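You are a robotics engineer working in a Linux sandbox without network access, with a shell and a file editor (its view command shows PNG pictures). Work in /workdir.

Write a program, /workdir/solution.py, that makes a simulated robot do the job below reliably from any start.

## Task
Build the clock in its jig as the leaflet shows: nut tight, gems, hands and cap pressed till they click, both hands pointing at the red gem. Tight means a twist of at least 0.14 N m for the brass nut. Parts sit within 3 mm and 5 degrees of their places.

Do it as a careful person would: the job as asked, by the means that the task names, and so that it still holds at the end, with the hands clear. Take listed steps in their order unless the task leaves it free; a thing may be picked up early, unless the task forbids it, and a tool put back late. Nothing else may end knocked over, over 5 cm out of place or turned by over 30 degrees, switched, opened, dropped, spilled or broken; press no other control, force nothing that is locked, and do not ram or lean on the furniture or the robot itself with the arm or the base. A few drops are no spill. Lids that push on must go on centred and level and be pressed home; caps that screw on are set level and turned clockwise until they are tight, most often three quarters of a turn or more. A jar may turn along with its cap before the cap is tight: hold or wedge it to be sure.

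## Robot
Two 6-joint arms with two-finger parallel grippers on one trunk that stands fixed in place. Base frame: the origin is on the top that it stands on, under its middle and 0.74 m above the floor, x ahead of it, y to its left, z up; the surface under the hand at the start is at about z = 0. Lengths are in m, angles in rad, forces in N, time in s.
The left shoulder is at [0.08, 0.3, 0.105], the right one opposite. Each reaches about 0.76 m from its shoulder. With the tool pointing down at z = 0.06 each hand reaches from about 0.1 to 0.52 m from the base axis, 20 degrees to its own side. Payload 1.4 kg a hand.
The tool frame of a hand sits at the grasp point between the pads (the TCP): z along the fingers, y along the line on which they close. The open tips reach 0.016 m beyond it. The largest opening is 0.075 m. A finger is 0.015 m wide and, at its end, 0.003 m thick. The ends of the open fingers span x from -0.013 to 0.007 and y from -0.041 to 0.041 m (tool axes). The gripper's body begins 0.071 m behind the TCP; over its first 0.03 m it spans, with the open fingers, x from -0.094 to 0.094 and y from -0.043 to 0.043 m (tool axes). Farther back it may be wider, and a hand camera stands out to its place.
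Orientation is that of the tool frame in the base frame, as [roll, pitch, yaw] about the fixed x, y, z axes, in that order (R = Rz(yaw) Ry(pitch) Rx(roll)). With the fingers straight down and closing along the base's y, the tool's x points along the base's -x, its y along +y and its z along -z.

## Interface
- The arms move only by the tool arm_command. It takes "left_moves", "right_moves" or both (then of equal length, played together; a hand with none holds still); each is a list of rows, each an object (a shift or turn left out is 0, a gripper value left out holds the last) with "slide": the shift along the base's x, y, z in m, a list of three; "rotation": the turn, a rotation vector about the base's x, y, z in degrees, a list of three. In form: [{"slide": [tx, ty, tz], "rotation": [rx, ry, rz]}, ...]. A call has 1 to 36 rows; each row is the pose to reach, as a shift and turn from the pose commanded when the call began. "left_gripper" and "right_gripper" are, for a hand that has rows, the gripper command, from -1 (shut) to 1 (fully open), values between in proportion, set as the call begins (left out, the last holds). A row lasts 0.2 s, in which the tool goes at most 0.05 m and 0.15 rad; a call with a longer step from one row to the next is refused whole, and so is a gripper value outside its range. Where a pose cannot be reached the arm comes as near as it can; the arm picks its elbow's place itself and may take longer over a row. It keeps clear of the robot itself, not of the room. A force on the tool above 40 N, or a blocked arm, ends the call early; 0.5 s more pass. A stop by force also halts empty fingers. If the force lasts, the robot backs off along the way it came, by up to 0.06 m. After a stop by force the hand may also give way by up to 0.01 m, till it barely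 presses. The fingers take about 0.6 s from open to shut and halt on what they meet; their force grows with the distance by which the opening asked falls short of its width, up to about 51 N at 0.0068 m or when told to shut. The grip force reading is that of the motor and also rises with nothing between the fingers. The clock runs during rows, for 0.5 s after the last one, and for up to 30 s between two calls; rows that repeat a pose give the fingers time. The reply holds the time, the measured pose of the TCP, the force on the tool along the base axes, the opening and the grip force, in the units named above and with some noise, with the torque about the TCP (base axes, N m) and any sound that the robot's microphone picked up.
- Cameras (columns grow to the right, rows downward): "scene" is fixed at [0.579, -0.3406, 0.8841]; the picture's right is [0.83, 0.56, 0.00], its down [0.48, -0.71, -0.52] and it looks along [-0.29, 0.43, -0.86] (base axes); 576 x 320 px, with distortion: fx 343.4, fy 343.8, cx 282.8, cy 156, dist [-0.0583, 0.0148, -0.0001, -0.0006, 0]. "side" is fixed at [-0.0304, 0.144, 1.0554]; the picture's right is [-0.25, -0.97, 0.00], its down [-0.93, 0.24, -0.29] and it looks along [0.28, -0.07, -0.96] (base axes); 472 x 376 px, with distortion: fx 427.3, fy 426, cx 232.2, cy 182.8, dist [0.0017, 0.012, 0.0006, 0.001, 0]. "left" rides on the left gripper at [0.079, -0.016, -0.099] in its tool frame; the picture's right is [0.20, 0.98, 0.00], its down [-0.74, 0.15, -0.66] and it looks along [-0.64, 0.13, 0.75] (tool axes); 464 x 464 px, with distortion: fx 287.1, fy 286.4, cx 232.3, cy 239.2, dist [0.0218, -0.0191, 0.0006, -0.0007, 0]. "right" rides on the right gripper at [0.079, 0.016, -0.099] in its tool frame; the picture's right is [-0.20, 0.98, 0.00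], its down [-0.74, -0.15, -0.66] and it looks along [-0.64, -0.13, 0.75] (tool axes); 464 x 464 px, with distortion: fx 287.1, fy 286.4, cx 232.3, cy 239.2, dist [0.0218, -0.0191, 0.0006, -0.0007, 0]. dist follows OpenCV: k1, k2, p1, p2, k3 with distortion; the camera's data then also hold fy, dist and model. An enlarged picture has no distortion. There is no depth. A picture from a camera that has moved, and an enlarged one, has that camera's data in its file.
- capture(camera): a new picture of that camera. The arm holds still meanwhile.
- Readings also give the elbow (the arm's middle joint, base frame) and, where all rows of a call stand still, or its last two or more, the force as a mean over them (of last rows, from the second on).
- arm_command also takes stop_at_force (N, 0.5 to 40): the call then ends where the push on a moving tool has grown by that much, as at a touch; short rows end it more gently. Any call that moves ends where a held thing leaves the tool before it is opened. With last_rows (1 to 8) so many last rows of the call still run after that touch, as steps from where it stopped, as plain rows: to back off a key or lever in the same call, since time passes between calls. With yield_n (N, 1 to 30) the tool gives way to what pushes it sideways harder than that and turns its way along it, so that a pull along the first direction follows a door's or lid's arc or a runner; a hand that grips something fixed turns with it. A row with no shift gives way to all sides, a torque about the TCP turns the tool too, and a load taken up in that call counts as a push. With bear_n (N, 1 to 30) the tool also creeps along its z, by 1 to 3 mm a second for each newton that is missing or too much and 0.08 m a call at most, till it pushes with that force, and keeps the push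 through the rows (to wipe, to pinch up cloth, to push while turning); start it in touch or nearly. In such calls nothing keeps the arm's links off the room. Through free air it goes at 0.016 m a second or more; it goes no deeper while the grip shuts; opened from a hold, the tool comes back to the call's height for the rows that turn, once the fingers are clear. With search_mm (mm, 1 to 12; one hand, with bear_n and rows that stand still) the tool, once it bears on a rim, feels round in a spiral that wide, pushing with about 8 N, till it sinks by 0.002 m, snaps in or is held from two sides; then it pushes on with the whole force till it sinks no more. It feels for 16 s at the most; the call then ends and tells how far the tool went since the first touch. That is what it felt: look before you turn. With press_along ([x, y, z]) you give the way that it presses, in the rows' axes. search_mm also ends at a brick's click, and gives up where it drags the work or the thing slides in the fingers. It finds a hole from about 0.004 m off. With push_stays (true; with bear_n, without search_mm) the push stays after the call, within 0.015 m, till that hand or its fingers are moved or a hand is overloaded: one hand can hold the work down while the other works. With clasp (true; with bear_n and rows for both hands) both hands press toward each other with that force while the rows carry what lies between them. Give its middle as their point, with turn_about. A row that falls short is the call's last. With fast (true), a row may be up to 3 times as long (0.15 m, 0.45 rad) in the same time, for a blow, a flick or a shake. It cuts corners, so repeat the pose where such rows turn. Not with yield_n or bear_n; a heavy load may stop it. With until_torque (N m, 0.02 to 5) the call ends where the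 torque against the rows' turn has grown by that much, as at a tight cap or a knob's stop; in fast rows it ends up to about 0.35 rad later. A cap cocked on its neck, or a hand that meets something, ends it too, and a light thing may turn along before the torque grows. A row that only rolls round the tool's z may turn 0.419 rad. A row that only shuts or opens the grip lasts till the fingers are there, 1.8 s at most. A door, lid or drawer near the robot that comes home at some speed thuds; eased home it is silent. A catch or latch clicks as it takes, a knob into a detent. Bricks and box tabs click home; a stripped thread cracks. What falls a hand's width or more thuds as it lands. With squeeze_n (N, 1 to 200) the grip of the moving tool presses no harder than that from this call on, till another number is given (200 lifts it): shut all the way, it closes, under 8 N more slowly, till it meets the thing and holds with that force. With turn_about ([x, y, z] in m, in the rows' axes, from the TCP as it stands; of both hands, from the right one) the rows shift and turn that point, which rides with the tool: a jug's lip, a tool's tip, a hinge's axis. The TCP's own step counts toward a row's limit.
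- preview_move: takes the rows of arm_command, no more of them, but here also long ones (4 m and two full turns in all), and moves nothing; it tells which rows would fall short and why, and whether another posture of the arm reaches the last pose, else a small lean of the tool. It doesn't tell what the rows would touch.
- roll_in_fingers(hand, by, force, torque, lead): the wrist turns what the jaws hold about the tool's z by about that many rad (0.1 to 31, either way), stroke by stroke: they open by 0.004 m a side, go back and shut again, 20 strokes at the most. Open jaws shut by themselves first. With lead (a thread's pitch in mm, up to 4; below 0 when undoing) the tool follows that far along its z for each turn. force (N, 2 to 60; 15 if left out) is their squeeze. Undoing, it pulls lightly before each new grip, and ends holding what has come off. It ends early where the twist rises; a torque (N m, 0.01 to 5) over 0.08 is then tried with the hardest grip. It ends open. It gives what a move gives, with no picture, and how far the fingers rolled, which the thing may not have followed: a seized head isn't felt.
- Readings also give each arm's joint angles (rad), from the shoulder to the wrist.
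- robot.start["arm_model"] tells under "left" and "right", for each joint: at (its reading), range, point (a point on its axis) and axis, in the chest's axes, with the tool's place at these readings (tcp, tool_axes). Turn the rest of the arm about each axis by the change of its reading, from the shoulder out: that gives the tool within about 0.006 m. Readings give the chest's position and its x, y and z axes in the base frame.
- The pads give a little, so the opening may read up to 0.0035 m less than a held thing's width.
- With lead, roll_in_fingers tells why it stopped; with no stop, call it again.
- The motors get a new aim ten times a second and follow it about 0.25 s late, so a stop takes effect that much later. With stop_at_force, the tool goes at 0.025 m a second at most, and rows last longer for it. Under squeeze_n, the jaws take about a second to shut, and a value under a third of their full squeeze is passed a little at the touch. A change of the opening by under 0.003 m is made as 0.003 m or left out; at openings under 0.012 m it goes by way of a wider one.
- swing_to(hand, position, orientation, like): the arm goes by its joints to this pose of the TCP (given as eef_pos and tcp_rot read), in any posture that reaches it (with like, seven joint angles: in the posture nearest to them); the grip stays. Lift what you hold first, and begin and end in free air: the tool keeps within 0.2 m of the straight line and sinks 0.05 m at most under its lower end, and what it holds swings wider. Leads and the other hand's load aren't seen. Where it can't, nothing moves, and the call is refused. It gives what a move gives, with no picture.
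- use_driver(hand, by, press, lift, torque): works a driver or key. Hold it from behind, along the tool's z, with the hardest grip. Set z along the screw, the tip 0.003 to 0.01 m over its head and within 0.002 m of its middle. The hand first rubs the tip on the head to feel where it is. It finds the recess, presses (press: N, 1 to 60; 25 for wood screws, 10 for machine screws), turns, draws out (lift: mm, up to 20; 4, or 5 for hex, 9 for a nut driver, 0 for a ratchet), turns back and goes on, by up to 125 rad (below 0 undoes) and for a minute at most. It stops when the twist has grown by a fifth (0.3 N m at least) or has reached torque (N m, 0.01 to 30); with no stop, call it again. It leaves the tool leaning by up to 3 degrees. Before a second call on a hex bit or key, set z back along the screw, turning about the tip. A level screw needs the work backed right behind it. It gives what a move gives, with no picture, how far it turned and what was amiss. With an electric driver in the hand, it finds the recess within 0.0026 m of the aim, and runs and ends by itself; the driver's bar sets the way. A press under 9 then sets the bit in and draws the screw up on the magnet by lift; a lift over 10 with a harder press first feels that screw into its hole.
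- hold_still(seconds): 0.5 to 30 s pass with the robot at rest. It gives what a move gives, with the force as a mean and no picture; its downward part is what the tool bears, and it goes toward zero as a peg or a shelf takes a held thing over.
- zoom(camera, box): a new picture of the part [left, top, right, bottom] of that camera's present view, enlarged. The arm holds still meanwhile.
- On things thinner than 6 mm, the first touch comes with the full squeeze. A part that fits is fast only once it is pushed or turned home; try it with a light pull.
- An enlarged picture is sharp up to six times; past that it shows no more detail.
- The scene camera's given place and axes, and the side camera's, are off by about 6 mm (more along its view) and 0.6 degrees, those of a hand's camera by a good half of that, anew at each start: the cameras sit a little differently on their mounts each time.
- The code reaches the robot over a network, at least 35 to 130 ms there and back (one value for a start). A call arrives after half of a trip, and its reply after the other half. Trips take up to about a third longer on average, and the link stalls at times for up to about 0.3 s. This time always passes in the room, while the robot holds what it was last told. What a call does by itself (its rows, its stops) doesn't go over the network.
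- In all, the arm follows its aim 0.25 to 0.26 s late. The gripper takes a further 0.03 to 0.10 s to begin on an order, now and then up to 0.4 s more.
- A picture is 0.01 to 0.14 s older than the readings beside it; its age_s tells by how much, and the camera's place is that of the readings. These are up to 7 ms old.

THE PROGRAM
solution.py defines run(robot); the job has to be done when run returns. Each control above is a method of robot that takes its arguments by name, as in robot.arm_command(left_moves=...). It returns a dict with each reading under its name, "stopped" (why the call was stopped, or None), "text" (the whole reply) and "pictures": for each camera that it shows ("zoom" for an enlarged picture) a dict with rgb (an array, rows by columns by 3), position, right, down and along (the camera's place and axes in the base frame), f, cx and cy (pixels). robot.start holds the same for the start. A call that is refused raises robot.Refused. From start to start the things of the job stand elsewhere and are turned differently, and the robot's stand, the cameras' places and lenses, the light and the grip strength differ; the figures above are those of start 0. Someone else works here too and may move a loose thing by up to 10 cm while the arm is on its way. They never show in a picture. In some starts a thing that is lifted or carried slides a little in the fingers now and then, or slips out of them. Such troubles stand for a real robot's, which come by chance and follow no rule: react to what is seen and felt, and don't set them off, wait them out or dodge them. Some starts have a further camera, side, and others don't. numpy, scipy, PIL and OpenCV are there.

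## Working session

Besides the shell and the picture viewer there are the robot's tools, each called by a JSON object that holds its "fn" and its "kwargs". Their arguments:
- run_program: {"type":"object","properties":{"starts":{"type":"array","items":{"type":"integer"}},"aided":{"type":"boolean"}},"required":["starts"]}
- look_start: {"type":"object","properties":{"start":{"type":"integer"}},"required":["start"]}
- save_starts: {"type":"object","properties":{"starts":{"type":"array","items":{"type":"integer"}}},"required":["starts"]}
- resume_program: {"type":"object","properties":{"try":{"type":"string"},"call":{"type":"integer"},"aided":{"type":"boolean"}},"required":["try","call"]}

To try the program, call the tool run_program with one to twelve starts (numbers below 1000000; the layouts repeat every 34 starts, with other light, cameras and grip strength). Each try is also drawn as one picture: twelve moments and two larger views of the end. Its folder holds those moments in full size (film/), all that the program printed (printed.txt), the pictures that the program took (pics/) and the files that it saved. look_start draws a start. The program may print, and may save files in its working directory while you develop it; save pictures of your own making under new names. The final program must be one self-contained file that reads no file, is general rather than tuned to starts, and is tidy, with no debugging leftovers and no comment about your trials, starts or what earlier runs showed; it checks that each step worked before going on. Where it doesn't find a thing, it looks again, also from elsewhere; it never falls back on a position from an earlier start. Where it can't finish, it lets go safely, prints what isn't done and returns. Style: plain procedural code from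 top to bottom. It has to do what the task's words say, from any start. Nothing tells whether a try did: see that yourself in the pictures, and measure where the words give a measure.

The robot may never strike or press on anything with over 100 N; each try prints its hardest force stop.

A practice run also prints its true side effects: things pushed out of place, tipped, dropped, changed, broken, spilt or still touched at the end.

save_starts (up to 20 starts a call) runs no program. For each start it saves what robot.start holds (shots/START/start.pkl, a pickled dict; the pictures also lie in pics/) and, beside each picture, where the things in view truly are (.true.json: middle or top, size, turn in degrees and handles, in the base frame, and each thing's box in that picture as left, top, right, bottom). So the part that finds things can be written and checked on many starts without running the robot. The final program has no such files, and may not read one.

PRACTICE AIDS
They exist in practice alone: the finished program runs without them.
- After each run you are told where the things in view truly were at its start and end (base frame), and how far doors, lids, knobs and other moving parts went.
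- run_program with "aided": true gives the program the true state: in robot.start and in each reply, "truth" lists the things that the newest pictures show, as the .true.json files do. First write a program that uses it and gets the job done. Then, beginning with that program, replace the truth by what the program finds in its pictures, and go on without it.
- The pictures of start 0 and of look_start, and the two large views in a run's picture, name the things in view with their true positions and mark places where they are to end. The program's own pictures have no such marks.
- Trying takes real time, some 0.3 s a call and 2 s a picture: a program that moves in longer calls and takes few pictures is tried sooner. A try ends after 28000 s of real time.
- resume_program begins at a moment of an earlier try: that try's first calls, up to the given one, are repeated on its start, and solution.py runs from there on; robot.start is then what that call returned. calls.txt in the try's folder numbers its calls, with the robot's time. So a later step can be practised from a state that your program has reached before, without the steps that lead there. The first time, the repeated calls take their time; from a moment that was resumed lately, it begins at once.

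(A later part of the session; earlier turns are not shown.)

```bash
cd /workdir && cat src/60_plan*
```

```text
# ---------------------------------------------------------------- choosing grasps

# Width between the pads, and how high over the part's underside the finger tips end, in mm; the squeeze in N.
GRIPS = {"movement": (8, 19, 200), "rubber washer": (24, -2.5, 7), "steel washer": (22, -2.5, 20), "nut": (22, 1, 200),
         "hour hand": (14, 2.4, 200), "minute hand": (14, 2.4, 200), "cap": (13, 2.2, 200), **dict.fromkeys(GEMS, (16, 2.3, 200))}
HOVER, NEAR_BODY = 0.022, 0.22
ON_FLOOR = 3  # mm higher than that for a washer that lies flat: the tips then rest on its floor, and must be level to hold it
BLADE_IN_SIGHT = {"left": 5, "right": -5}  # degrees from straight ahead at which the camera sees a blade between the fingers

failed_picks = []


def width_of(kind):
    return GRIPS[kind][0] * MM


def open_gap(kind, spare=9):
    return width_of(kind) + (spare + 5 * (kind == "movement")) * MM


def grasp(kind, azimuth, lean, higher):
    """A pose of the tool in the part's frame."""
    R = hand_turn(azimuth, lean)
    across, depth = 0.0, 3.5 * MM
    if abs(lean) < 38 * DEG:
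        across = np.clip(8 * np.sin(lean), -3, 3) * MM
        depth = (waist(kind)[2] - GRIPS[kind][1] * MM - (6.25 * MM - abs(across)) * abs(np.sin(lean))) / np.cos(lean)
    return pose(R, waist(kind) - R @ [0.25 * MM + across, 0, 0.016 - depth + higher])


def strain(hand, T, rise, margin, care=7):
    """How awkward it is to hold T and to rise from it; infinite where the joints have less than margin left.

    care: how much it counts that the arm gets unsteady when it is stretched.
    """
    (q, low), (_, high) = joints_for(hand, T), joints_for(hand, shifted(T, rise * UP))
    room = min(low, high)
    stretched, cramped = np.linalg.norm((T[:3, 3] - ARM_BASE[hand])[:2]) - 0.44, 0.2 - np.linalg.norm(from_foot(T))
    return np.inf if room < margin else 2 * max(0.3 - room, 0) + 0.06 * abs(q[5]) + 0.15 * abs(q[4]) + care * max(stretched, 0) + 12 * max(cramped, 0)


def ways_to_pick(thing, room, rough):
    """Yields the grasps that can be reached, the easiest first. Rough ones take a tilted part as if it stood upright."""
    kind, T = thing.kind, thing.T
    if kind not in POINTED:
        T = pose(turn(UP * np.arctan2(T[1, 2], T[0, 2])) @ turn([0, tilt_of(T), 0]), T[:3, 3])
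    frame = by_waist(kind, np.eye(3), centre(thing) - 3 * MM * UP) if rough else T
    heights = (0, 1, 2, 4, 5) if rough else (0, 1, 2, ON_FLOOR) if "washer" in kind else (0, 1, 2)
    failed = [pick for pick in failed_picks if np.linalg.norm(pick.T[:3, 3] - centre(thing)) < 0.03]
    ways = []
    for azimuth in (-15, -5, 5, 15, 165, 180, 195) if "hand" in kind else range(0, 360, 15):
        for lean in range(-180, 180, 5):
            R = frame[:3, :3] @ hand_turn(azimuth * DEG, lean * DEG)
            if R[2, 2] < -np.cos(41 * DEG) and abs(R[2, 1]) < 0.2:
                G = frame @ grasp(kind, azimuth * DEG, lean * DEG, 0)
                for hand in HANDS:
                    cost = strain(hand, G, HOVER, 0.06) + abs(lean) * DEG + 0.3 * tilt_of(-R) + 3 * abs(R[2, 1])
                    cost += 2 * hidden(room.fine, (G @ mount(hand))[:3, 3] + HOVER * UP, centre(thing)[None])[0]
                    if "hand" in kind:
                        cost += abs(lean) * DEG + 1.5 * abs(np.sin((azimuth + BLADE_IN_SIGHT[hand]) * DEG))
                    if np.linalg.norm((tool(hand) - G)[:3, 3]) < 0.05:
                        cost += 0.4 * np.linalg.norm(difference(tool(hand), G)[:3]) - 0.4
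                    cost += sum(0.2 + 0.4 * (np.linalg.norm(difference(pick.T, G)[:3]) < 0.5) for pick in failed if pick.hand == hand)
                    ways += [(cost + 0.4 * higher + 0.25 * abs(lean) * (higher == ON_FLOOR) + 0.04 * (15 - spare), hand, azimuth, lean, higher, spare)
                             for higher in heights for spare in (15, 9, 6) if cost < np.inf]
    for cost, hand, azimuth, lean, higher, spare in sorted(ways):
        G, gap = frame @ grasp(kind, azimuth * DEG, lean * DEG, higher * MM), open_gap(kind, spare + 2 * rough)
        if fits(room, G, gap):
            yield Record(cost=cost, hand=hand, T=G, gap=gap, inside=inverse(G) @ T, lean=lean * DEG, rough=rough, higher=higher,
                         key=(hand, lean, azimuth * (rough or kind in POINTED)))


def way_to_set(hand, kind, inside, step, room, margin):
    """The easiest pose of the tool that puts the held part in one of the step's free seats, or None."""
    ways = []
    for seat in step.seats:
        for spin in [0] if kind in POINTED else range(0, 360, 10):
            spun = seat @ level((0, 0, 0), spin * DEG)
            T = step.host.T @ spun @ inverse(inside)
            ways.append(Record(cost=strain(hand, T, step.entry + 0.012, margin, 10 if kind in GEMS else 20), seat=seat, spun=spun, T=T))
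    for way in sorted(ways, key=lambda way: way.cost):
        if way.cost < np.inf and fits(room, shifted(way.T, (step.drop + 4 * MM) * UP), open_gap(kind)):
            return way
    return None


def free_spots(thing):
    """Free places that both arms reach, each with a cost.

    Gems and the cap go between the holes of the tray if they can. So does the steel washer, which hardly shows on the table.
    """
    def ranked(spots, margin):
        spots = spots[height_at(height_map(all_but(thing), margin), spots) < spots[:, 2] + MM]
        left, right = (np.linalg.norm(spots - ARM_BASE[hand], axis=1) for hand in HANDS)
        crowded = height_at(height_map(all_but(thing), 0.024), spots) > spots[:, 2] + MM
        chosen = []
        for spot in spots[np.argsort(np.maximum(left, right - 0.04) + np.maximum(0.18 - spots[:, 0], 0) + 0.04 * crowded)]:
            if len(chosen) < 6 and all(np.linalg.norm(spot - rest) > 0.035 for rest in chosen):
                chosen.append(spot)
        return [(0.05 * ((rank - thing.laid) % len(chosen)), spot) for rank, spot in enumerate(chosen)]

    on_table = ranked([0.29, 0.0, 0] + grid([0.15, 0.3, 0], 0.01), 0.04)
    if thing.kind not in TUMBLING + ("steel washer",) or not all_of("tray"):
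        return on_table
    spots = [(x * MM, y * MM, 0) for x in (-20, 20) for y in (-40, 0, 40)] if thing.kind in TUMBLING else grid([0.04, 0.06, 0], 0.01)
    return ranked(placed(the("tray").T, spots + TRAY_TOP * UP), 0.012) + [(cost + 6, spot) for cost, spot in on_table[:2]]


def way_to_lay(hand, kind, inside, spots, room, margin):
    """A pose of the tool that lays the held part down in a way in which it rests, as upright as can be and handy for the left arm."""
    ways = []
    for lean in np.arange(-45, 46, 1.5) * DEG:
        leaned = hand_turn(0, lean) @ inside[:3, :3]
        tilt = tilt_of(leaned)
        unrest = np.abs(tilt - np.array(SMALL["red gem" if kind in GEMS else kind]) * DEG).min()
        for cost, spot in spots if unrest < (4 if kind in GEMS else 55 if "washer" in kind else 30) * DEG else ():
            for heading in bearing_of(hand, spot) + np.arange(-105, 106, 15) * DEG:
                R = turn(UP * heading) @ leaned
                ahead = yaw_of(R) if kind in POINTED else np.arctan2(-R[1, 2], -R[0, 2])
                unhandy = abs(wrap(ahead - bearing_of("left", spot))) * (0.6 if kind in POINTED else 0.3 * np.sin(tilt))
                ways.append((cost + 2 * tilt + 4 * unrest + 0.3 * abs(lean) + unhandy, spot, R))
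    best = None
    for cost, spot, R in sorted(ways, key=lambda way: way[0]):
        if best and cost > best.cost:
            break
        T = by_waist(kind, R, spot * [1, 1, 0] + UP * waist_height(kind, R, spot[2], spot)) @ inverse(inside)
        cost += strain(hand, T, HOVER, margin)
        if cost < (best.cost if best else np.inf) and height_at(room.fine, placed(T @ inside, corners_of(kind))).max() < spot[2] + MM:
            if fits(room, shifted(T, (3 if "washer" in kind else 1) * MM * UP), open_gap(kind)):
                best = Record(cost=cost, T=T)
    return best


def is_allowed(hand, T):
    """Asks whether the robot would let the hand come down to T, where that is near its body."""
    if T[0, 3] > NEAR_BODY:
        return True
    if np.linalg.norm((tool(partner(hand)) - T)[:3, 3]) < 0.1:
        return False
    T = shifted(T, -3 * MM * unit(from_foot(T)))
    rows = as_rows([difference(as_read(hand, at), read_pose[hand]) for at in way_to(hand, shifted(T, HOVER * UP), None, 0.3) + [T]])
    return "would meet" not in call("preview_move", **{hand + "_moves": rows})["text"]


def best_pick(thing, step, room, rough):
    """A grasp that takes the part straight to a seat, else one that lays it down handier, else None."""
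    picks, best, endings, asked = [], None, {}, {}

    def allowed(pick):
        way = (pick.hand, *pick.T[:3, :3].round(2).flat)
        if way not in asked:
            asked[way] = is_allowed(pick.hand, pick.T)
        return asked[way]

    for pick in ways_to_pick(thing, room, rough):
        if best and pick.cost > best.total:
            break
        picks.append(pick)
        if abs(pick.lean) < 33 * DEG and thing.kind != "gem" and not rough:
            if pick.key not in endings:
                endings[pick.key] = way_to_set(pick.hand, thing.kind, pick.inside, step, room, 0.08)
            pick.total, pick.direct = pick.cost + (endings[pick.key].cost if endings[pick.key] else np.inf), True
            if pick.total < (best.total if best else np.inf) and allowed(pick):
                best = pick
    if best and best.total < 1.6:
        return best
    spots, tried = free_spots(thing), set()
    for pick in picks:
        if pick.key not in tried and len(tried) < 8 and allowed(pick):
            tried.add(pick.key)
            laying = way_to_lay(pick.hand, thing.kind, pick.inside, spots, room, 0.06)
            total = 1.0 + rough + 2 * ("washer" in thing.kind) + 0.5 * (pick.cost + laying.cost) if laying else np.inf
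            if total < (best.total if best else np.inf):
                best = Record(**{**vars(pick), "total": total, "direct": False})
    return best


def plan(thing, step):
    """The best grasp, asking less of it and of the room round the hand where there is none."""
    for margin in (10 * MM, 3 * MM):
        room = room_around(all_but(thing), margin)
        pick = best_pick(thing, step, room, False) or thing.kind in TUMBLING and best_pick(thing, step, room, True)
        if pick:
            return pick
    return None
```

```bash
cd /workdir && cat src/70_handle*
```

```text
# ---------------------------------------------------------------- picking up and laying down

STILL = [np.zeros(6)]
holding = {hand: None for hand in HANDS}
depth_errors = {hand: [] for hand in HANDS}  # how far from its true place the camera has seen a gripped part, in the tool frame


def gap_of(hand):
    return reading[hand + "_finger_gap"]


def set_gap(hand, gap, squeeze=200):
    return command(hand, STILL * 3, gap=gap, squeeze_n=squeeze)


def press(hand, force, search=None, rows=10):
    """Bears down, with a search after feeling round for a way in."""
    options = {"search_mm": search} if search else {}
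    command(hand, STILL * (4 if search else rows), bear_n=force, press_along=[0, 0, -1], **options)


def span_of(kind):
    """The middle of the part in its own frame, and how far it reaches from there."""
    corners = corners_of(kind)
    middle = (corners.min(0) + corners.max(0)) / 2
    return middle, np.linalg.norm(corners - middle, axis=1).max()


def inspect(hand, thing):
    """Takes a close look at a resting part. Returns whether it is there."""
    (middle, span), floors = span_of(thing.kind), floor_map()
    for reach in (0.013, 0.026):
        view = close_up(hand, placed(thing.T, middle), span + reach + 0.003)
        found = examine(view, thing, reach, floors)
        twins = [twin for twin in all_but(thing) if found and twin.kind in TUMBLING and np.linalg.norm(centre(twin) - centre(found)) < 0.011]
        if found and not any(twin.fixed for twin in twins):
            log("inspect", hand, found.kind, found.T, "q", found.quality, "s", found.score, "moved", (centre(found) - centre(thing)) / MM, "sunk", found.sunk / MM)
            if not (found.kind == "gem" and thing.kind in GEMS and tilt_of(found.T) > 45 * DEG):
                thing.kind = found.kind
            trim[hand] += found.sunk
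            thing.T = shifted(found.T, found.sunk * UP)
            for twin in twins:
                forget(twin)
            return True
        log("inspect failed", thing.kind, found and (found.quality, found.score))
    return False


def note_neighbours(view):
    """Takes the place of the tray as this view shows it, and notes the parts that are new."""
    for tray in all_of("tray"):
        if (tray.T[:3, 3] - view.eye) @ view.T[:3, 2] > 0.02 and share_in_sight(view, SHAPES["tray"], tray.T) > 0.25:
            found = fit([view], SHAPES["tray"], tray.T, [0.5 * DEG, 0.5 * DEG, 2 * DEG, 5 * MM, 5 * MM, 2 * MM], 7 * MM)
            tray.T = flat_at(found.T, 0) if found.quality > 0.55 else tray.T
    find_small([view])


def look_alikes(kind):
    return [kind, "gem"] if kind in TUMBLING else [kind]


def look_for(thing, within):
    """Looks round the place where a part has gone from."""
    forget(thing)
    search(look_alikes(thing.kind), centre(thing), within=within)


def look_afresh(thing):
    """Forgets a part and its loose neighbours, and notes them anew from nearby."""
    for rest in loose(*SMALL):
        if np.linalg.norm(centre(rest) - centre(thing)) < 0.05:
            forget(rest)
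    look_for(thing, 0.08)


def look_for_fallen(thing):
    fallen.update(look_alikes(thing.kind))
    look_for(thing, 0.15)


def reach_for(hand, T):
    miss = difference(T, tool(hand))
    if np.linalg.norm(miss[3:]) > 0.015 or np.linalg.norm(miss[:3]) > 12 * DEG:
        park(partner(hand))
        travel(hand, T, holding[hand])
    settle(hand, T, 4 * MM, 4 * MM)


def shut_on(hand, kind, doubt):
    """Shuts gently, so that a part that is met badly doesn't shoot off, and then with the part's squeeze. Returns whether it is gripped."""
    hardest = GRIPS[kind][2]
    for squeeze in sorted({7, hardest}):
        set_gap(hand, 0.0, squeeze)
        log("gap", kind, squeeze, gap_of(hand) / MM)
        if not (-3.8 if squeeze == hardest else -2.4) * MM - doubt / 3 < gap_of(hand) - width_of(kind) < 1.5 * MM + doubt:
            return False
    return True


def come_down(hand, T):
    """Takes the fingers down round a part. Tips that meet the floor when they are nearly there rest on it lightly."""
    settle(hand, shifted(T, 0.012 * UP), 2 * MM, 5 * MM)
    try:
        return settle(hand, T, 1.6 * MM, 0.9 * MM)
    except Trouble:
        if np.linalg.norm((tool(hand) - T)[:3, 3]) > 4 * MM:
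            raise
    press(hand, 1)
    return True


def pick_up(thing, pick, step):
    """Grips and lifts the part. Returns how it is held, or None where it isn't as it was thought to be."""
    kind = thing.kind
    for _ in range(4):
        hand = pick.hand
        log("plan", kind, thing.T, hand, pick.T, "lean", pick.lean / DEG, "direct", pick.direct, "rough", pick.rough, pick.total, "gap", pick.gap / MM)
        if opening[hand] != pick.gap:
            set_gap(hand, pick.gap)
        reach_for(hand, shifted(pick.T, HOVER * UP))
        if not inspect(hand, thing):
            false_sightings.append(centre(thing))
            look_for(thing, 0.12)
            return None
        if kind in TUMBLING and centre(thing)[2] < TRAY_TOP:
            note_neighbours(take(hand))
            log("things", len(things))
        better = plan(thing, step)
        if thing.kind != kind or better is None:
            return None
        vars(pick).update(vars(better))
        miss = difference(shifted(pick.T, HOVER * UP), tool(hand))
        if pick.hand == hand and np.linalg.norm(miss[3:]) < 9 * MM and np.linalg.norm(miss[:3]) < 12 * DEG:
            break
    else:
        return None
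    if opening[hand] != pick.gap:
        set_gap(hand, pick.gap)
    arrived = come_down(hand, pick.T)
    if arrived and pick.higher == ON_FLOOR:
        press(hand, 2)
    inside = inverse(tool(hand)) @ thing.T
    log("arrived", arrived, dm(difference(pick.T, tool(hand))))
    if not (arrived and shut_on(hand, kind, 2.5 * MM * pick.rough)):
        set_gap(hand, pick.gap)
        rise(hand, HOVER)
        return None
    squared = turn_onto(inside[:3, 2], inside[:3, 2] * [1, pick.rough, 1]) @ inside[:3, :3]
    holding[hand] = Record(hand=hand, thing=thing, pick=pick, direct=pick.direct, slid=False, error=np.median(depth_errors[hand] or [np.zeros(3)], axis=0),
                           inside=by_waist(kind, squared, placed(inside, waist(kind)) * [1, 0, 1]))
    rise(hand, HOVER)
    check_grip(holding[hand])
    return holding[hand]


def still_held(held):
    """The movement may also hang by the thinner parts of its shaft."""
    return gap_of(held.hand) > (0.5 * MM if held.thing.kind == "movement" else width_of(held.thing.kind) - 4.5 * MM)


def check_grip(held):
    """Looks how the part sits in the fingers now."""
    hand, kind = held.hand, held.thing.kind
    if not still_held(held):
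        raise Trouble(f"the {kind} slipped out of the fingers")
    if kind == "movement" and gap_of(hand) < 5.5 * MM and not held.slid:
        held.inside, held.direct, held.slid = held.inside @ pose(None, -0.02 * UP), False, True
        raise Trouble("the movement has slid down in the fingers")
    middle, span = span_of(kind)
    view = close_up(hand, placed(tool(hand) @ held.inside, middle), span + 0.008)
    expected = view.tool @ by_waist(kind, held.inside[:3, :3], (placed(held.inside, waist(kind)) + held.error) * [1, 0, 1])
    slack = [1 * DEG, 3 * DEG, 5 * DEG if kind in POINTED else 1 * DEG, 1.5 * MM, 0.15 * MM, 2 * MM]
    found = fit_small(view, kind, expected, slack, 1.2 * MM, view.tool[:3, :3])
    if found.quality < 0.5 or np.linalg.norm(centre(found) - placed(expected, waist(kind))) > 1.5 * MM:
        starts = [by_waist(kind, turn(view.tool[:3, 1] * tip * DEG) @ expected[:3, :3], placed(expected, waist(kind)) + view.tool[:3, :3] @ [x * MM, 0, z * MM])
                  for tip, x, z in ((0, -2.5, 0), (0, 2.5, 0), (0, 0, 2.5), (0, 0, -2.5), (-10, 0, 0), (10, 0, 0), (-22, 0, 0), (22, 0, 0))]
        starts += [T for _, T in overlay(view, kind, [expected] + starts[4:], 6 * MM)[:2]]
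        others = [fit_small(view, kind, T, slack, 1.5 * MM, view.tool[:3, :3], expected) for T in starts]
        found = max([found] + others, key=lambda found: found.quality + 0.2 * found.score - 12 * np.linalg.norm(centre(found) - placed(expected, waist(kind))))
    log("in hand", kind, "q", found.quality, "s", found.score, dm(difference(inverse(view.tool) @ found.T, held.inside)), placed(inverse(view.tool) @ found.T, waist(kind)) / MM)
    if found.quality > 0.35:
        held.inside = shifted(inverse(view.tool) @ found.T, -held.error)
    held.thing.T = view.tool @ held.inside


def let_go(held, height=HOVER):
    held.thing.T = tool(held.hand) @ held.inside
    holding[held.hand] = None
    set_gap(held.hand, open_gap(held.thing.kind))
    rise(held.hand, height)


def lay_down(held):
    """Sets the part down gently on a free spot, or else where it came from."""
    hand, thing = held.hand, held.thing
    room = room_around(all_but(thing))
    way = way_to_lay(hand, thing.kind, held.inside, free_spots(thing), room, 0.02) or held.pick
    log("lay", way.T, way.T @ held.inside)
    thing.laid += 1
    reach_for(hand, shifted(way.T, HOVER * UP))
    check_grip(held)
    settle(hand, shifted(way.T, 6 * MM * UP), 2.5 * MM, 2 * MM)
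    press(hand, 2)
    log("laid", dm(difference(tool(hand), way.T)), tool(hand) @ held.inside, reading[hand + "_contact_force"])
    let_go(held)
    if not inspect(hand, thing):
        look_for(thing, 0.12)


def find_another(kinds):
    """Searches the table. Where that shows nothing, the part may have been taken for something else, so it starts afresh."""
    near = the("base").T[:3, 3] + [-0.12, -0.05, 0]
    if search(kinds, near, surveyed if "movement" in kinds else ()):
        return
    false_sightings.clear()
    fallen.update(kinds)
    things[:] = [thing for thing in things if thing.fixed or thing.kind not in SMALL]
    if not search(kinds, near, spacing=0.26):
        raise Trouble(f"no {kinds[0]} was found")


def fetch(kind, step):
    """Finds a part of this kind and takes it so that it can go straight to a seat, laying it over if need be."""
    kinds = look_alikes(kind)
    for _ in range(10):
        if not loose(*kinds):
            find_another(kinds)
        if min(centre(thing)[0] for thing in loose(*kinds)) < NEAR_BODY + 0.02:
            for hand in HANDS:
                park(hand)
        plans = [(pick, thing) for thing in loose(*kinds) if (pick := plan(thing, step))]
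        if not plans:
            false_sightings.append(centre(loose(*kinds)[0]))
            look_afresh(loose(*kinds)[0])
            continue
        pick, thing = min(plans, key=lambda entry: entry[0].total + 5 * (entry[1].kind != kind))
        try:
            held = pick_up(thing, pick, step)
        finally:
            if not any(holding.values()):
                failed_picks.append(pick)
        if held and held.direct:
            return held
        if held:
            lay_down(held)
    raise Trouble(f"the {kind} could not be gripped")


def recover(keep):
    """After a mishap: lifts the hands, lays down what they hold unless it is to be kept, and looks for what fell."""
    for hand in HANDS:
        held = holding[hand]
        if held and not still_held(held):
            holding[hand], held.thing.T = None, tool(hand) @ held.inside
            set_gap(hand, open_gap(held.thing.kind))
        if tool(hand)[2, 3] < 0.11:
            rise(hand, 0.03)
        if held and not holding[hand]:
            look_for_fallen(held.thing)
        elif held and not (keep and held.direct):
            lay_down(held)
```

```bash
cd /workdir && cat src/72_install*
```

```text
# ---------------------------------------------------------------- setting parts in

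PUSH, SEARCH, TRIES, OVER_PIN = 28, 6, 6, 0.083
# Ever wider ways over a seat on which a part is rubbed to find its hole, in mm ahead and to the left.
STROKES = ([], [(3.5, 0), (-3.5, 0)], [(3.5, 2), (-3.5, 2), (-3.5, -2), (3.5, -2)])
# The gap between the finger tips for pressing on a part, and the height of its top, in mm.
TOPS = {"rubber washer": (13, 4), "steel washer": (13, 2), "hour hand": (6, 8), "minute hand": (6, 8), "cap": (0, 12), **dict.fromkeys(GEMS, (0, 13.2))}

flaws = []


def move_jig(change):
    for thing in things:
        if thing.fixed:
            thing.T = change @ thing.T


def check_host(hand, host, least=0.2):
    """Takes the place of the base or the dial anew, as this hand's camera sees it from where it is."""
    view, shape = take(hand), SHAPES[host.kind]
    slack = [0.7 * DEG, 0.7 * DEG, 2 * DEG, 4 * MM, 4 * MM, 2.5 * MM]
    found = fit([view], shape, host.T, slack, 4 * MM)
    if found.quality < 0.5 or np.linalg.norm((found.T - host.T)[:3, 3]) > 3 * MM:
        starts = match(view, shape, [shifted(host.T, z * MM * UP) for z in (-4, 0, 4)], grid([0.014, 0.014, 0], 2 * MM), 2 * MM)
        found = max([found] + [fit([view], shape, T, slack, 2.5 * MM, expected=host.T) for _, T in starts[:2]], key=lambda found: found.quality)
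    log("host", host.kind, "q", found.quality, dm(difference(found.T, host.T)))
    if found.quality < least:
        raise Trouble(f"the {hand} camera does not show the {host.kind}")
    if host.fixed:
        move_jig(found.T @ inverse(host.T))
    host.T = found.T


def seat_of(step, height=0.0):
    return step.host.T @ step.spun @ pose(None, UP * height)


def offset_from_seat(held, step):
    return placed(inverse(seat_of(step)), (tool(held.hand) @ held.inside)[:3, 3])


def line_up(held, step):
    """Brings the part right over its seat, looking at both before each move. A ring gets a last look before it goes down."""
    near = False
    for looks in range(6):
        check_host(held.hand, step.host)
        check_grip(held)
        if held.thing.kind not in POINTED:
            step.spun = step.spun @ level((0, 0, 0), yaw_of(inverse(seat_of(step)) @ held.thing.T))
        off, askew = offset_from_seat(held, step), np.linalg.norm(difference(held.thing.T, seat_of(step))[:3])
        log("off", off / MM, askew / DEG)
        if near and np.hypot(*off[:2]) < (0.6 + 0.3 * looks) * MM and askew < 4 * DEG:
            return
        near = np.hypot(*off[:2]) < 3.5 * MM and askew < 3 * DEG
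        above = 8 if not near else 5.5 if step.drop else 3
        settle(held.hand, seat_of(step, step.entry + above * MM) @ inverse(held.inside), (0.9 if near else 1.8) * MM, 2 * MM)
        log("settled", offset_from_seat(held, step) / MM)
        if near and not step.drop:
            return
    raise Trouble(f"the {held.thing.kind} could not be lined up")


def crooked(held):
    """Whether the gem sits askew between the pads."""
    return abs(held.inside[1, 2]) > np.sin(4 * DEG) or gap_of(held.hand) > width_of(held.thing.kind) - 0.6 * MM


def gauge_depth(held, step):
    """Stands the gem's stem on the dial beside its hole. The height at which it then shows tells how the camera misjudges distance."""
    hand = held.hand
    inward = -7 * MM * unit((seat_of(step) - step.host.T)[:3, 3] * [1, 1, 0])
    settle(hand, shifted(seat_of(step, step.entry + 4 * MM), inward) @ inverse(held.inside), 1.5 * MM, 2 * MM)
    press(hand, 3)
    check_host(hand, step.host)
    check_grip(held)
    sight = unit(placed(held.inside, waist(held.thing.kind)) - mount(hand)[:3, 3])
    too_high = np.clip(offset_from_seat(held, step)[2] - step.entry, -5 * MM, 5 * MM)
    log("gauge", hand, offset_from_seat(held, step) / MM, reading[hand + "_contact_force"])
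    change = sight * too_high / (tool(hand)[2, :3] @ sight)
    held.inside, held.error = shifted(held.inside, -change), held.error + change
    if not crooked(held):
        depth_errors[hand].append(held.error)
    rise(hand, 5 * MM)


def sink_to(held, step, height, force):
    """Lets the part down till it bears, feeling for the way if it does so too high."""
    for search in (None, None, SEARCH, None):
        press(held.hand, force, search)
        log("sunk to", offset_from_seat(held, step) / MM, reading[held.hand + "_contact_force"])
        if not still_held(held):
            break
        if offset_from_seat(held, step)[2] < height + 3.5 * MM:
            return
    raise Trouble(f"the {held.thing.kind} does not go down to its seat")


def clicked():
    """Whether the part has clicked home and has not popped out again."""
    heard = " ".join(sounds)
    return max(heard.rfind("snap"), heard.rfind("click")) > heard.rfind("pop")


def lower_movement(held, step):
    sink_to(held, step, 0.0, 6)


def thread_on(held, step, height):
    """Lowers a ring over the shaft to this height, and looks that it hasn't caught on the way."""
    follow(held.hand, [seat_of(step, height) @ inverse(held.inside)], 0.004)
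    check_grip(held)
    log("ring at", offset_from_seat(held, step) / MM, tilt_of(held.thing.T) / DEG)
    if np.hypot(*offset_from_seat(held, step)[:2]) > 4.5 * MM or tilt_of(held.thing.T) > 15 * DEG:
        held.direct = False
        raise Trouble(f"the {held.thing.kind} does not go over the shaft")


def lower_washer(held, step):
    """From the top of the thread the washer slides down by itself."""
    thread_on(held, step, step.drop)


def lower_nut(held, step):
    thread_on(held, step, 0.014)
    sink_to(held, step, step.drop, 3)


def rub(held, step, stroke):
    """Slides the part along the stroke and to the middle of its seat, under a light push."""
    ahead = unit(-tool(held.hand)[:3, 0] * [1, 1, 0])
    off = (tool(held.hand) @ held.inside - seat_of(step))[:3, 3] * [1, 1, 0]
    if np.linalg.norm(off) > 7 * MM or not still_held(held):
        raise Trouble(f"the {held.thing.kind} has skidded off its seat")
    way = [np.eye(4)]
    for x, y in stroke + [(0, 0)] * 3:
        way += between(way[-1], pose(None, (x * ahead + y * np.cross(UP, ahead)) * MM - off), 1.2 * MM, 1)
    command(held.hand, [difference(T, way[0]) for T in way[1:]], bear_n=5, press_along=[0, 0, -1])
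    log("rubbed to", offset_from_seat(held, step) / MM, reading[held.hand + "_contact_force"])


def press_in(held, step):
    """Presses the part till it clicks, rubbing it over its seat while it doesn't. One that is in without a click is left there.

    After the click some push is kept on, or the hand would pull the part out again as it springs back.
    """
    hand, entered = held.hand, max(step.entry - 3.5 * MM, 7.5 * MM)
    press(hand, 5)
    log("touched at", offset_from_seat(held, step) / MM, reading[hand + "_contact_force"])
    for stroke in STROKES:
        if stroke or np.hypot(*offset_from_seat(held, step)[:2]) > 0.9 * MM:
            rub(held, step, stroke)
        if not clicked() and offset_from_seat(held, step)[2] < entered:
            press(hand, PUSH)
            log("pressed to", offset_from_seat(held, step) / MM, reading[hand + "_contact_force"])
            press(hand, 7 if clicked() else 1, rows=5)
            log("relaxed to", offset_from_seat(held, step) / MM, reading[hand + "_contact_force"])
        if clicked():
            return
    check_host(hand, step.host)
    check_grip(held)
    log("no click at", offset_from_seat(held, step) / MM)
    on_pin = step.entry > 0.01 and offset_from_seat(held, step)[2] < entered
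    if np.linalg.norm(offset_from_seat(held, step) / ([3 * MM, 3 * MM, 1] if on_pin else [1.7 * MM, 1.7 * MM, 5 * MM])) > 1:
        rise(hand, 5 * MM)
        if not clicked():
            raise Trouble(f"the {held.thing.kind} does not find its way in")
        press(hand, 1)


def press_on_top(held, step, force):
    """Pushes the part down with the finger tips, which straddle the shaft where that stands out."""
    hand, (gap, top) = held.hand, TOPS[held.thing.kind]
    R = tool(hand)[:3, :3]
    lowest = [np.clip(-60 * R[2, 0], -5, 5) * MM, 0, 0.016]
    set_gap(hand, gap * MM)
    for height, allowed in ((0.018, 2 * MM), (0.008, 0.8 * MM)):
        settle(hand, pose(R, seat_of(step, top * MM + height)[:3, 3] - R @ lowest), allowed, 2 * MM)
    press(hand, force)
    log("pressed on top", placed(inverse(seat_of(step)), placed(tool(hand), lowest)) / MM, reading[hand + "_contact_force"])
    press(hand, 1, rows=5)
    rise(hand, 0.03)
    set_gap(hand, open_gap(held.thing.kind))


def lie_on_seat(held, step):
    """Looks how the part lies, in the frame of its seat. None where it isn't about on the seat."""
    hand, kind = held.hand, held.thing.kind
    check_host(hand, step.host)
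    view = close_up(hand, seat_of(step)[:3, 3], span_of(kind)[1] + 0.02)
    starts = [seat_of(step, height) for height in (0, 4 * MM)]
    if "hand" in kind:
        turned = [seat_of(step, height * MM) @ level((0, 0, 0), yaw * DEG) for height in (0, 4, 8) for yaw in range(0, 360, 8)]
        starts += [T for _, T in trace(view, kind, turned, 1.6 * MM)[:4]]
    found = max((fit_small(view, kind, T, [5 * DEG] * 3 + [2 * MM, 2 * MM, 3 * MM], 2 * MM) for T in starts), key=lambda found: found.quality)
    lies = inverse(seat_of(step)) @ found.T
    log("lies", kind, lies, found.quality, found.score)
    return lies if found.quality > 0.45 and np.hypot(*lies[:2, 3]) < 4 * MM else None


def lies_home(held, step):
    lies = lie_on_seat(held, step)
    return lies is not None and abs(lies[2, 3]) < 5.5 * MM and tilt_of(lies) < 9 * DEG


def movement_is_in(held, step):
    """Looks from where the hand is, and in doubt from higher up on either side."""
    return lies_home(held, step) or any(look_from_above(held.hand, seat_of(step)[:3, 3], aside * DEG) and lies_home(held, step) for aside in (40, -40))


def washer_is_down(held, step):
    if lies_home(held, step):
        return True
    press_on_top(held, step, 3)
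    return lies_home(held, step)


def nut_is_on(held, step):
    """Feels for the nut on the thread."""
    hand = held.hand
    settle(hand, seat_of(step, step.drop) @ inverse(held.inside), 2 * MM, 2 * MM)
    set_gap(hand, 0.0, 10)
    there = still_held(held)
    set_gap(hand, open_gap("nut"))
    rise(hand, 0.035)
    return there


def has_clicked(held, step):
    for _ in range(2):
        if not clicked() and lies_home(held, step):
            press_on_top(held, step, PUSH)
    log("placed", lies_home(held, step))
    return clicked()


def turn_on_shaft(held, step, lies):
    """Pinches the hub of a clock hand above its blade and turns it toward its place."""
    hand, R = held.hand, held.inside[:3, :3].T
    grip = pose(R, [0, 0, max(lies[2, 3], 0) + 4.2 * MM] - R @ [0, 0, 0.016])
    first, last = (seat_of(step) @ level((0, 0, 0), np.clip(share * yaw_of(lies), -0.5, 0.5)) @ grip for share in (0.5, -0.5))
    set_gap(hand, open_gap(held.thing.kind))
    settle(hand, shifted(first, 0.012 * UP), 1.5 * MM, 3 * MM)
    settle(hand, first, 1 * MM, 0.9 * MM)
    set_gap(hand, 0.0, 15)
    follow(hand, [last])
    set_gap(hand, open_gap(held.thing.kind))
    rise(hand, 0.03)


def points_at_twelve(held, step):
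    """Turns a clock hand that has not clicked yet to the red gem and presses it. After the click it no longer turns."""
    for tries in range(5):
        set_gap(held.hand, 0.05)
        lies = lie_on_seat(held, step)
        if clicked() and lies is not None and abs(yaw_of(lies)) > 5 * DEG:
            flaws.append(f"aiming the {held.thing.kind} at the red gem")
        if clicked() or lies is None:
            break
        if abs(yaw_of(lies)) > (2.5 + 0.5 * tries) * DEG:
            turn_on_shaft(held, step, lies)
        else:
            press_on_top(held, step, PUSH)
    return clicked()


def set_in(held, step, missed):
    """Takes the part to its seat, lets go and checks it. One that slips out over the seat may have dropped into it."""
    hand, thing = held.hand, held.thing
    way = way_to_set(hand, thing.kind, held.inside, step, room_around(all_but(thing)), 0.01)
    if way is None:
        held.direct = False
        raise Trouble(f"the {thing.kind} cannot reach its seat as it is held")
    step.spun = way.spun
    sounds.clear()
    reach_for(hand, shifted(way.T, (step.entry + 0.010) * UP))
    try:
        line_up(held, step)
        if thing.kind in GEMS and (len(depth_errors[hand]) < 3 or missed or crooked(held)):
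            gauge_depth(held, step)
            line_up(held, step)
        step.lower(held, step)
    except Trouble as trouble:
        log("TROUBLE in set_in", trouble, still_held(held))
        if still_held(held) and not clicked():
            raise
    let_go(held, max(OVER_PIN - placed(tool(hand), 0.016 * UP)[2], 0.0))
    thing.T = step.host.T @ way.seat
    if not step.is_home(held, step):
        look_for_fallen(thing)
        raise Trouble(f"the {thing.kind} is not home")
    thing.T, thing.fixed = step.host.T @ way.seat, True


def install(kind, step):
    """Sets a part of this kind in a free seat of the step, and tries again where that fails."""
    for attempt in range(TRIES):
        try:
            if attempt:
                recover(keep=attempt % 2 == 1)
            return set_in(holding["left"] or holding["right"] or fetch(kind, step), step, attempt > 0)
        except Trouble as trouble:
            print(f"{kind}: {trouble}")
            log("TROUBLE", kind, trouble)
    raise Trouble(f"the {kind} could not be set in")
```

```bash
cd /workdir && cat src/75_dial* src/80_nut* src/90_job* dev.py
```

```text
# ---------------------------------------------------------------- the dial: pinched at its rim by the left hand, watched by the right

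RIM_GAP, RIM_BITE, RIM_CLEAR = 0.022, 0.011, -0.014


def rim_grasp(angle, slant, pitch, bite=RIM_BITE):
    """A pose of the tool in the dial's frame: at this angle round the rim, slanted from the radius and pitched down, camera up."""
    R = turn(UP * (angle + slant + np.pi)) @ turn([0, pitch, 0]) @ np.array([[0.0, 0, 1], [-1, 0, 0], [0, -1, 0]])
    return pose(R, turn(UP * angle) @ [DIAL_RADIUS - bite, 0, 2 * MM] - 0.014 * R[:, 2])


def ways_to_pinch(D, slant, angles, pitches, gap, heights, lift):
    """For the dial at D: the costs, angles and pitches of the grasps that can be reached, left, and lifted."""
    ways = []
    for angle in np.array(angles) * DEG:
        for pitch in np.array(pitches) * DEG:
            poses = [D @ rim_grasp(angle, slant, pitch, bite) for bite in (RIM_BITE, RIM_CLEAR)]
            room = min(joints_for("left", shifted(T, height * UP))[1] for T in poses for height in (0, lift))
            if room > 0.04 and all(clearance(heights, placed(T, gripper_points(gap)[1])) > 2 * MM for T in poses):
                ways.append((4 * max(0.22 - room, 0) + pitch, angle, pitch))
    return ways


def plan_dial(dial, seat):
    """How to pinch the dial where it lies and at its seat, so that little is left to turn."""
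    heights, plans = height_map([thing for thing in things if thing is not dial], 4 * MM), []
    for slant in np.arange(-20, 71, 10) * DEG:
        picks = ways_to_pinch(dial.T, slant, range(0, 360, 5), (16, 20, 24), RIM_GAP, heights, 0.06)
        sets = ways_to_pinch(shifted(seat, 4 * MM * UP), slant, range(60, 300, 5), (6, 8, 10, 13), 0.012, heights, 0.06)
        plans += [(pick[0] + 2 * put[0] + 0.15 * abs(slant) + 0.3 * abs(wrap(pick[1] - put[1])) + 0.3 * abs(np.sin(2 * put[1])), slant, pick[1:], put[1:])
                  for pick in picks for put in sets]
    if not plans:
        raise Trouble("the dial lies where it cannot be gripped")
    return min(plans)[1:]


def watch(kind, T, reach, turns=(-6, -3, 0, 3, 6)):
    """Where the right camera shows the base or the dial, which is about at T."""
    view, slack = close_up("right", T[:3, 3], 0.135), [4 * DEG] * 3 + [0.01] * 3
    starts = [T @ level((0, 0, 0), a * DEG) for a in turns]
    ranked = match(view, SHAPES[kind], starts, grid([reach, reach, 0], reach / 4) @ view.T[:3, :3].T, reach / 4)
    found = max((fit([view], SHAPES[kind], start, slack, 4 * MM) for start in (T, ranked[0][1], ranked[1][1])), key=lambda found: found.quality)
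    righted = twelve_o_clock(view, found.T) if kind == "dial" else None
    if righted is not None:
        found = fit([view], SHAPES[kind], righted, slack, 2 * MM)
    log("watch", kind, found.quality, found.T, dm(difference(found.T, T)), righted is not None)
    if found.quality < 0.25:
        raise Trouble(f"the {kind} is not where it should be")
    return found.T


def post_watcher(seat):
    """Sets the right camera to watch the seat."""
    T = viewpoint("right", seat[:3, 3], room_around(things + [Record(kind="dial", T=shifted(seat, 0.1 * UP))]), 0.33)
    if T is None:
        raise Trouble("there is no place from which to watch the jig")
    park("left")
    travel("right", T)


def pinch_dial(seat):
    """Takes the dial up. Returns how it is held, with the grasps in which it was taken and is to be laid on the seat."""
    set_gap("left", RIM_GAP)
    for _ in range(3):
        dial = the("dial")
        slant, (angle, pitch), (last_angle, last_pitch) = plan_dial(dial, seat)
        log("dial plan", slant / DEG, angle / DEG, pitch / DEG, last_angle / DEG, last_pitch / DEG)
        before = rim_grasp(angle, slant, pitch, RIM_CLEAR)
        travel("left", shifted(dial.T @ before, 0.05 * UP))
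        try:
            check_host("left", dial, 0.28)
        except Trouble:
            look_for(dial, 1.0)
            post_watcher(seat)
            continue
        follow("left", [dial.T @ before], 0.012)
        settle("left", dial.T @ before, 1.5 * MM, 2 * MM)
        check_host("left", dial)
        settle("left", dial.T @ rim_grasp(angle, slant, pitch), 1.2 * MM, 1.5 * MM)
        set_gap("left", 0.0, 12)
        follow("left", [shifted(dial.T @ rim_grasp(angle, slant, pitch), 0.07 * UP)], 0.008)
        set_gap("left", 0.0)
        log("dial gap", gap_of("left") / MM)
        if gap_of("left") > 0.7 * MM:
            note("pedestal", flat_at(dial.T, 0))
            return Record(hand="left", thing=dial, inside=inverse(rim_grasp(angle, slant, 0)),
                          first=(dial.T, angle, slant, pitch), last=(seat, last_angle, slant, last_pitch))
        set_gap("left", RIM_GAP)
    raise Trouble("the dial could not be gripped")


def dial_over(held, place, height):
    """The pose of the tool that holds the dial's middle this high over the place."""
    R = (place[0] @ rim_grasp(*place[1:]))[:3, :3]
    return pose(R, place[0][:3, 3] + height * UP - R @ held.inside[:3, 3])


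def release_dial(held, place):
    """Lets the dial down on its far edge, opens, follows its near edge down and draws away."""
    follow("left", [dial_over(held, place, 0.010)], 0.004)
    held.thing.T = level(place[0][:3, 3], yaw_of(tool("left") @ held.inside))
    set_gap("left", 0.010)
    under, clear = (shifted(place[0] @ rim_grasp(*place[1:], bite), 4 * MM * UP) for bite in (RIM_BITE, RIM_CLEAR))
    follow("left", [under], 0.005)
    follow("left", [clear, shifted(clear, 0.06 * UP)], 0.008)


def lay_dial(seat, correction):
    """Lowers the dial over the movement's thread, turned as it comes. Where that fails it goes back to where it lay."""
    held = pinch_dial(seat)
    try:
        travel("left", dial_over(held, held.last, 0.055), held)
        for height in (0.045, 0.042, 0.028, 0.018):
            held.thing.T = correction @ watch("dial", inverse(correction) @ tool("left") @ held.inside, 0.012)
            held.inside = inverse(tool("left")) @ held.thing.T
            log("dial off", placed(inverse(seat), held.thing.T[:3, 3]) / MM, tilt_of(held.thing.T) / DEG)
            settle("left", dial_over(held, held.last, height), 0.8 * MM, 2 * MM)
    except Trouble:
        follow("left", [dial_over(held, held.last, 0.06)], 0.008)
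        travel("left", dial_over(held, held.first, 0.07), held)
        settle("left", dial_over(held, held.first, 0.035), 2 * MM, 2 * MM)
        release_dial(held, held.first)
        raise
    release_dial(held, held.last)


def turn_dial(seat, correction):
    """Strokes the dial's rim with the shut fingers till the peg drops into its hole."""
    dial, ended = the("dial"), None

    def at_rim(angle, radius, height=-4 * MM):
        return seat @ level((0, 0, 0), angle) @ pose(hand_turn(-np.pi / 2), [radius, 0, height + 0.016])

    set_gap("left", 0.0)
    for _ in range(12):
        dial.T = correction @ watch("dial", inverse(correction) @ flat_at(dial.T, seat[2, 3] + 2 * MM), 0.008, range(-15, 15, 3))
        lies = inverse(seat) @ dial.T
        log("dial lies", lies)
        if np.linalg.norm(lies[:3, 3]) > 9 * MM:
            raise Trouble("the dial is not on the movement's thread")
        if abs(yaw_of(lies)) < 3.5 * DEG and tilt_of(lies) + lies[2, 3] / PEG_RADIUS < 3.3 * DEG:
            rise("left", 0.04)
            dial.T, dial.fixed = seat.copy(), True
            return
        sweep = -np.sign(yaw_of(lies)) * min(1.1 * abs(yaw_of(lies)) + 6 * DEG, 56 * DEG)
        arc = np.pi / 2 + sweep * np.linspace(-0.5, 0.5, 4 + int(abs(sweep) / (4 * DEG)))
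        if ended is None:
            travel("left", at_rim(arc[0], 0.112, 0.03))
        else:
            follow("left", [at_rim(a, 0.112) for a in np.linspace(ended, arc[0], 4)])
        settle("left", at_rim(arc[0], 0.110), 2 * MM, 1.5 * MM)
        follow("left", [at_rim(a, 0.104) for a in [arc[0]] * 5 + list(arc)], bear_n=3, press_along=[0, -1, 0])
        log("stroked", inverse(seat) @ tool("left"), reading["left_contact_force"])
        ended = arc[-1]
        follow("left", [at_rim(ended, 0.112)], 0.006)
        dial.T = dial.T @ level((0, 0, 0), np.sign(sweep) * min(0.9 * abs(sweep), abs(yaw_of(lies))))
    raise Trouble("the dial does not drop onto its peg")


def fit_dial():
    seat = the("base").T @ level(BASE_TOP * UP)
    post_watcher(seat)
    correction = the("base").T @ inverse(watch("base", the("base").T, 0.012))
    for _ in range(3):
        try:
            if np.linalg.norm((the("dial").T - seat)[:3, 3]) > 9 * MM:
                lay_dial(seat, correction)
                checkpoint("dial on")
            return turn_dial(seat, correction)
        except Trouble as trouble:
            print(f"dial: {trouble}")
            log("TROUBLE", "dial", trouble)
            rise("left", 0.03)
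    raise Trouble("the dial could not be set in")


# ---------------------------------------------------------------- the nut

NUT_GAP, SNUG, TIGHT = 0.036, 0.1, 0.22


def over_nut(angle, height=0.0):
    axis = placed(the("dial").T, [0, 0, 0.0245 + height])
    return pose(hand_turn(bearing_of("left", axis) + angle * DEG), axis)


def nut_stroke(snug):
    """Turns the nut on by one stroke of the wrist. Returns the degrees turned, and whether the twist stopped it."""
    def present_angle():
        return wrap(yaw_of(inverse(over_nut(0)) @ tool("left"))) / -DEG

    first, last, pace = (80, -40, 5) if snug else (105, -105, 7)
    follow("left", [over_nut(a) for a in np.linspace(present_angle(), first, 2 + int(abs(first - present_angle()) / 20))], fast=True)
    settle("left", over_nut(first), 1.5 * MM, 2 * MM)
    set_gap("left", 0.0, 200 if snug else 20)
    if not -4 * MM < gap_of("left") - width_of("nut") < 2 * MM:
        raise Trouble("the nut is not between the fingers")
    reply = follow("left", [over_nut(a) for a in np.arange(first - pace, last - 1, -pace)], until_torque=TIGHT if snug else SNUG)
    turned = first - present_angle()
    log("nut turned", turned, reply["stopped"], reading["left_contact_force"], reading["left_wrist_torque"])
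    set_gap("left", NUT_GAP)
    return turned, "torque" in str(reply["stopped"])


def tighten_nut():
    """Runs the nut down stroke by stroke, and once it is snug turns it on with the hardest grip till it is tight."""
    total, snug, in_place = 0.0, False, False
    set_gap("left", NUT_GAP)
    for _ in range(22):
        try:
            if not in_place:
                reach_for("left", over_nut(0, 0.035))
                check_host("left", the("dial"))
                settle("left", over_nut(0, 0.022), 1.5 * MM, 4 * MM)
                follow("left", [over_nut(0)], 0.008)
            turned, stopped = nut_stroke(snug)
        except Trouble as trouble:
            print(f"nut: {trouble}")
            log("TROUBLE", "nut", trouble)
            set_gap("left", NUT_GAP)
            rise("left", 0.035)
            in_place = False
            continue
        total, in_place = total + turned, True
        if snug and stopped and total > 4 * 360:
            rise("left", 0.04)
            return
        snug = stopped
    raise Trouble("the nut does not get tight")


# ---------------------------------------------------------------- the job

GEM_HOURS = {"red gem": (12,), "blue gem": (3, 6, 9), "green gem": (1, 4, 7, 10), "pink gem": (2, 5, 8, 11)}
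JOB = ["movement", "rubber washer", "dial", "steel washer", "nut",
       *[kind for kind, hours in GEM_HOURS.items() for _ in hours], "hour hand", "minute hand", "cap"]
# On what a part goes, how it is lowered and checked, and in mm: how high its seat is on that, how far over the seat it enters, and is let go.
SEATS = {
    "movement": ("base", lower_movement, movement_is_in, 20, 20, 0),
    "rubber washer": ("base", lower_washer, washer_is_down, 36, 39, 21),
    "steel washer": ("dial", lower_washer, washer_is_down, 4, 31, 13),
    "nut": ("dial", lower_nut, nut_is_on, 6, 29, 6),
    **dict.fromkeys(GEM_HOURS, ("dial", press_in, has_clicked, 4, 4, 0)),
    "hour hand": ("dial", press_in, points_at_twelve, 14, 20.5, 0),
    "minute hand": ("dial", press_in, points_at_twelve, 22, 12.5, 0),
    "cap": ("dial", press_in, has_clicked, 30, 4.5, 0),
}


def step_for(kind):
    host, lower, is_home, height, entry, drop = SEATS[kind]
    places = [turn(-UP * hour * np.pi / 6) @ [GEM_RING, 0, 0] for hour in GEM_HOURS[kind]] if kind in GEM_HOURS else [np.zeros(3)]
    seats = [level(place + height * MM * UP) for place in places]
    taken = [thing.T[:3, 3] for thing in all_of(kind) if thing.fixed]
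    seats = [seat for seat in seats if all(np.linalg.norm((the(host).T @ seat)[:3, 3] - place) > 0.01 for place in taken)]
    return Record(host=the(host), seats=seats, entry=entry * MM, drop=drop * MM, lower=lower, is_home=is_home)


def do(item):
    if item == "dial":
        fit_dial()
    else:
        install(item, step_for(item))
    if item == "nut":
        checkpoint("nut on")
        tighten_nut()


def clear_hands():
    """Lays down what is still held and takes both hands away from the clock."""
    for hand in sorted(HANDS, key=lambda hand: (holding[hand] is None, hand == "left")):
        try:
            if tool(hand)[2, 3] < 0.1:
                rise(hand, 0.04)
            if holding[hand] and still_held(holding[hand]):
                lay_down(holding[hand])
            park(hand)
        except Trouble as trouble:
            print(f"{hand} hand: {trouble}")


def run(given):
    global robot
    robot = given
    take_readings(robot.start)
    left_to_do = list(JOB)
    try:
        survey()
        checkpoint("survey")
        while left_to_do:
            do(left_to_do[0])
            checkpoint(left_to_do[0])
            left_to_do.pop(0)
    except Trouble as trouble:
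        print(f"Stopped, because {trouble}.")
        log("STOPPED", trouble)
    clear_hands()
    print("Not done: " + ", ".join(flaws + left_to_do) if flaws + left_to_do else "The clock is built.")
import pickle, time, base64, zlib, traceback
LOG=open('log.txt','w'); REC=open('rec.pkl','wb'); CALLS=[0]; T0=time.time(); T1=[]
def fmt(x):
    if isinstance(x,np.ndarray): return np.round(x,1).tolist() if x.ndim==1 else where(x)
    return round(float(x),2) if isinstance(x,(float,np.floating)) else x
def where(T): return '(%.1f %.1f %.1f y%.1f t%.1f)'%(*T[:3,3]/MM,yaw_of(T)/DEG,tilt_of(T)/DEG)
def log(*a): print('[%d %ds]'%(CALLS[0],time.time()-T0),*[fmt(x) for x in a],file=LOG,flush=True)
def dm(d): return 'r%s s%s'%(np.round(d[:3]/DEG,1).tolist(),np.round(d[3:]/MM,1).tolist())
def slim(r): return {**r,'pictures':{k:{**p,'rgb':None} for k,p in r.get('pictures',{}).items()}}
plain_call=call
def call(control,**a):
    if CALLS[0]==0 and REC.tell()==0: pickle.dump(robot.start,REC)
    CALLS[0]+=1
    if not T1: T1.append(time.time())
    if time.time()-T1[0]>globals().get('LIMIT',5400): log('TIMEOUT'); raise SystemError('out of real time')
    try: r=plain_call(control,**a)
    except Trouble as e:
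        pickle.dump((control,a,str(e)),REC); REC.flush(); log('REFUSED',e); raise
    pickle.dump((control,a,slim(r)),REC); REC.flush()
    extra={k:v for k,v in r.items() if 'cx and cy' not in k and not k.startswith(HANDS+('chest',)) and k not in('text','clock','pictures','truth','arm_model','taken','stops so far') and v is not None}
    for k in r:
        if 'out of reach' in k: extra[k[:20]]=str(r[k])[-70:]
    if extra: log('  >',control,{k:v for k,v in a.items() if 'moves' not in k},extra)
    return r
STATE=('things','fixes','arm_error','mount_error','mount_given','table_colour','opening','lenses','reading','read_pose','trim','holding','fallen','depth_errors','failed_picks','false_sightings','NAME')
NAME={}
def checkpoint(name):
    log('CHECKPOINT',name); NAME['n']=name if name!='resumed' else NAME.get('n'); pickle.dump({k:globals()[k] for k in STATE},open('state_%d.pkl'%CALLS[0],'wb'))
def resume(r):
    global robot
    robot=r; log('start keys',[k for k in r.start if not k.startswith(HANDS)],r.start.get('clock'))
    st=pickle.loads(zlib.decompress(base64.b64decode(BLOB)))
    key=min(st,key=lambda k:abs(k-r.start.get('clock',k))); s=st[key]
    for k,v in s.items(): globals()[k]=v
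    take_readings(r.start); checkpoint('resumed')
def go_on(r):
    resume(r); todo=list(JOB); the('base').fixed=True
    for t in things:
        if t.fixed and t.kind in todo: todo.remove(t.kind)
    try:
        if NAME.get('n')=='nut on': tighten_nut(); checkpoint('nut')
        while todo and todo[0] not in globals().get('UNTIL',()):
            if todo[0] not in globals().get('SKIP',()): do(todo[0]); checkpoint(todo[0])
            todo.pop(0)
    except Trouble as e: log('STOPPED',e); print('stopped',e)
    clear_hands(); print('not done',todo)
plain_run=run
def run(r):
    try: plain_run(r)
    except Exception as e:
        log('CRASH',traceback.format_exc()); print('CRASH',repr(e)[:200],NAME)
```

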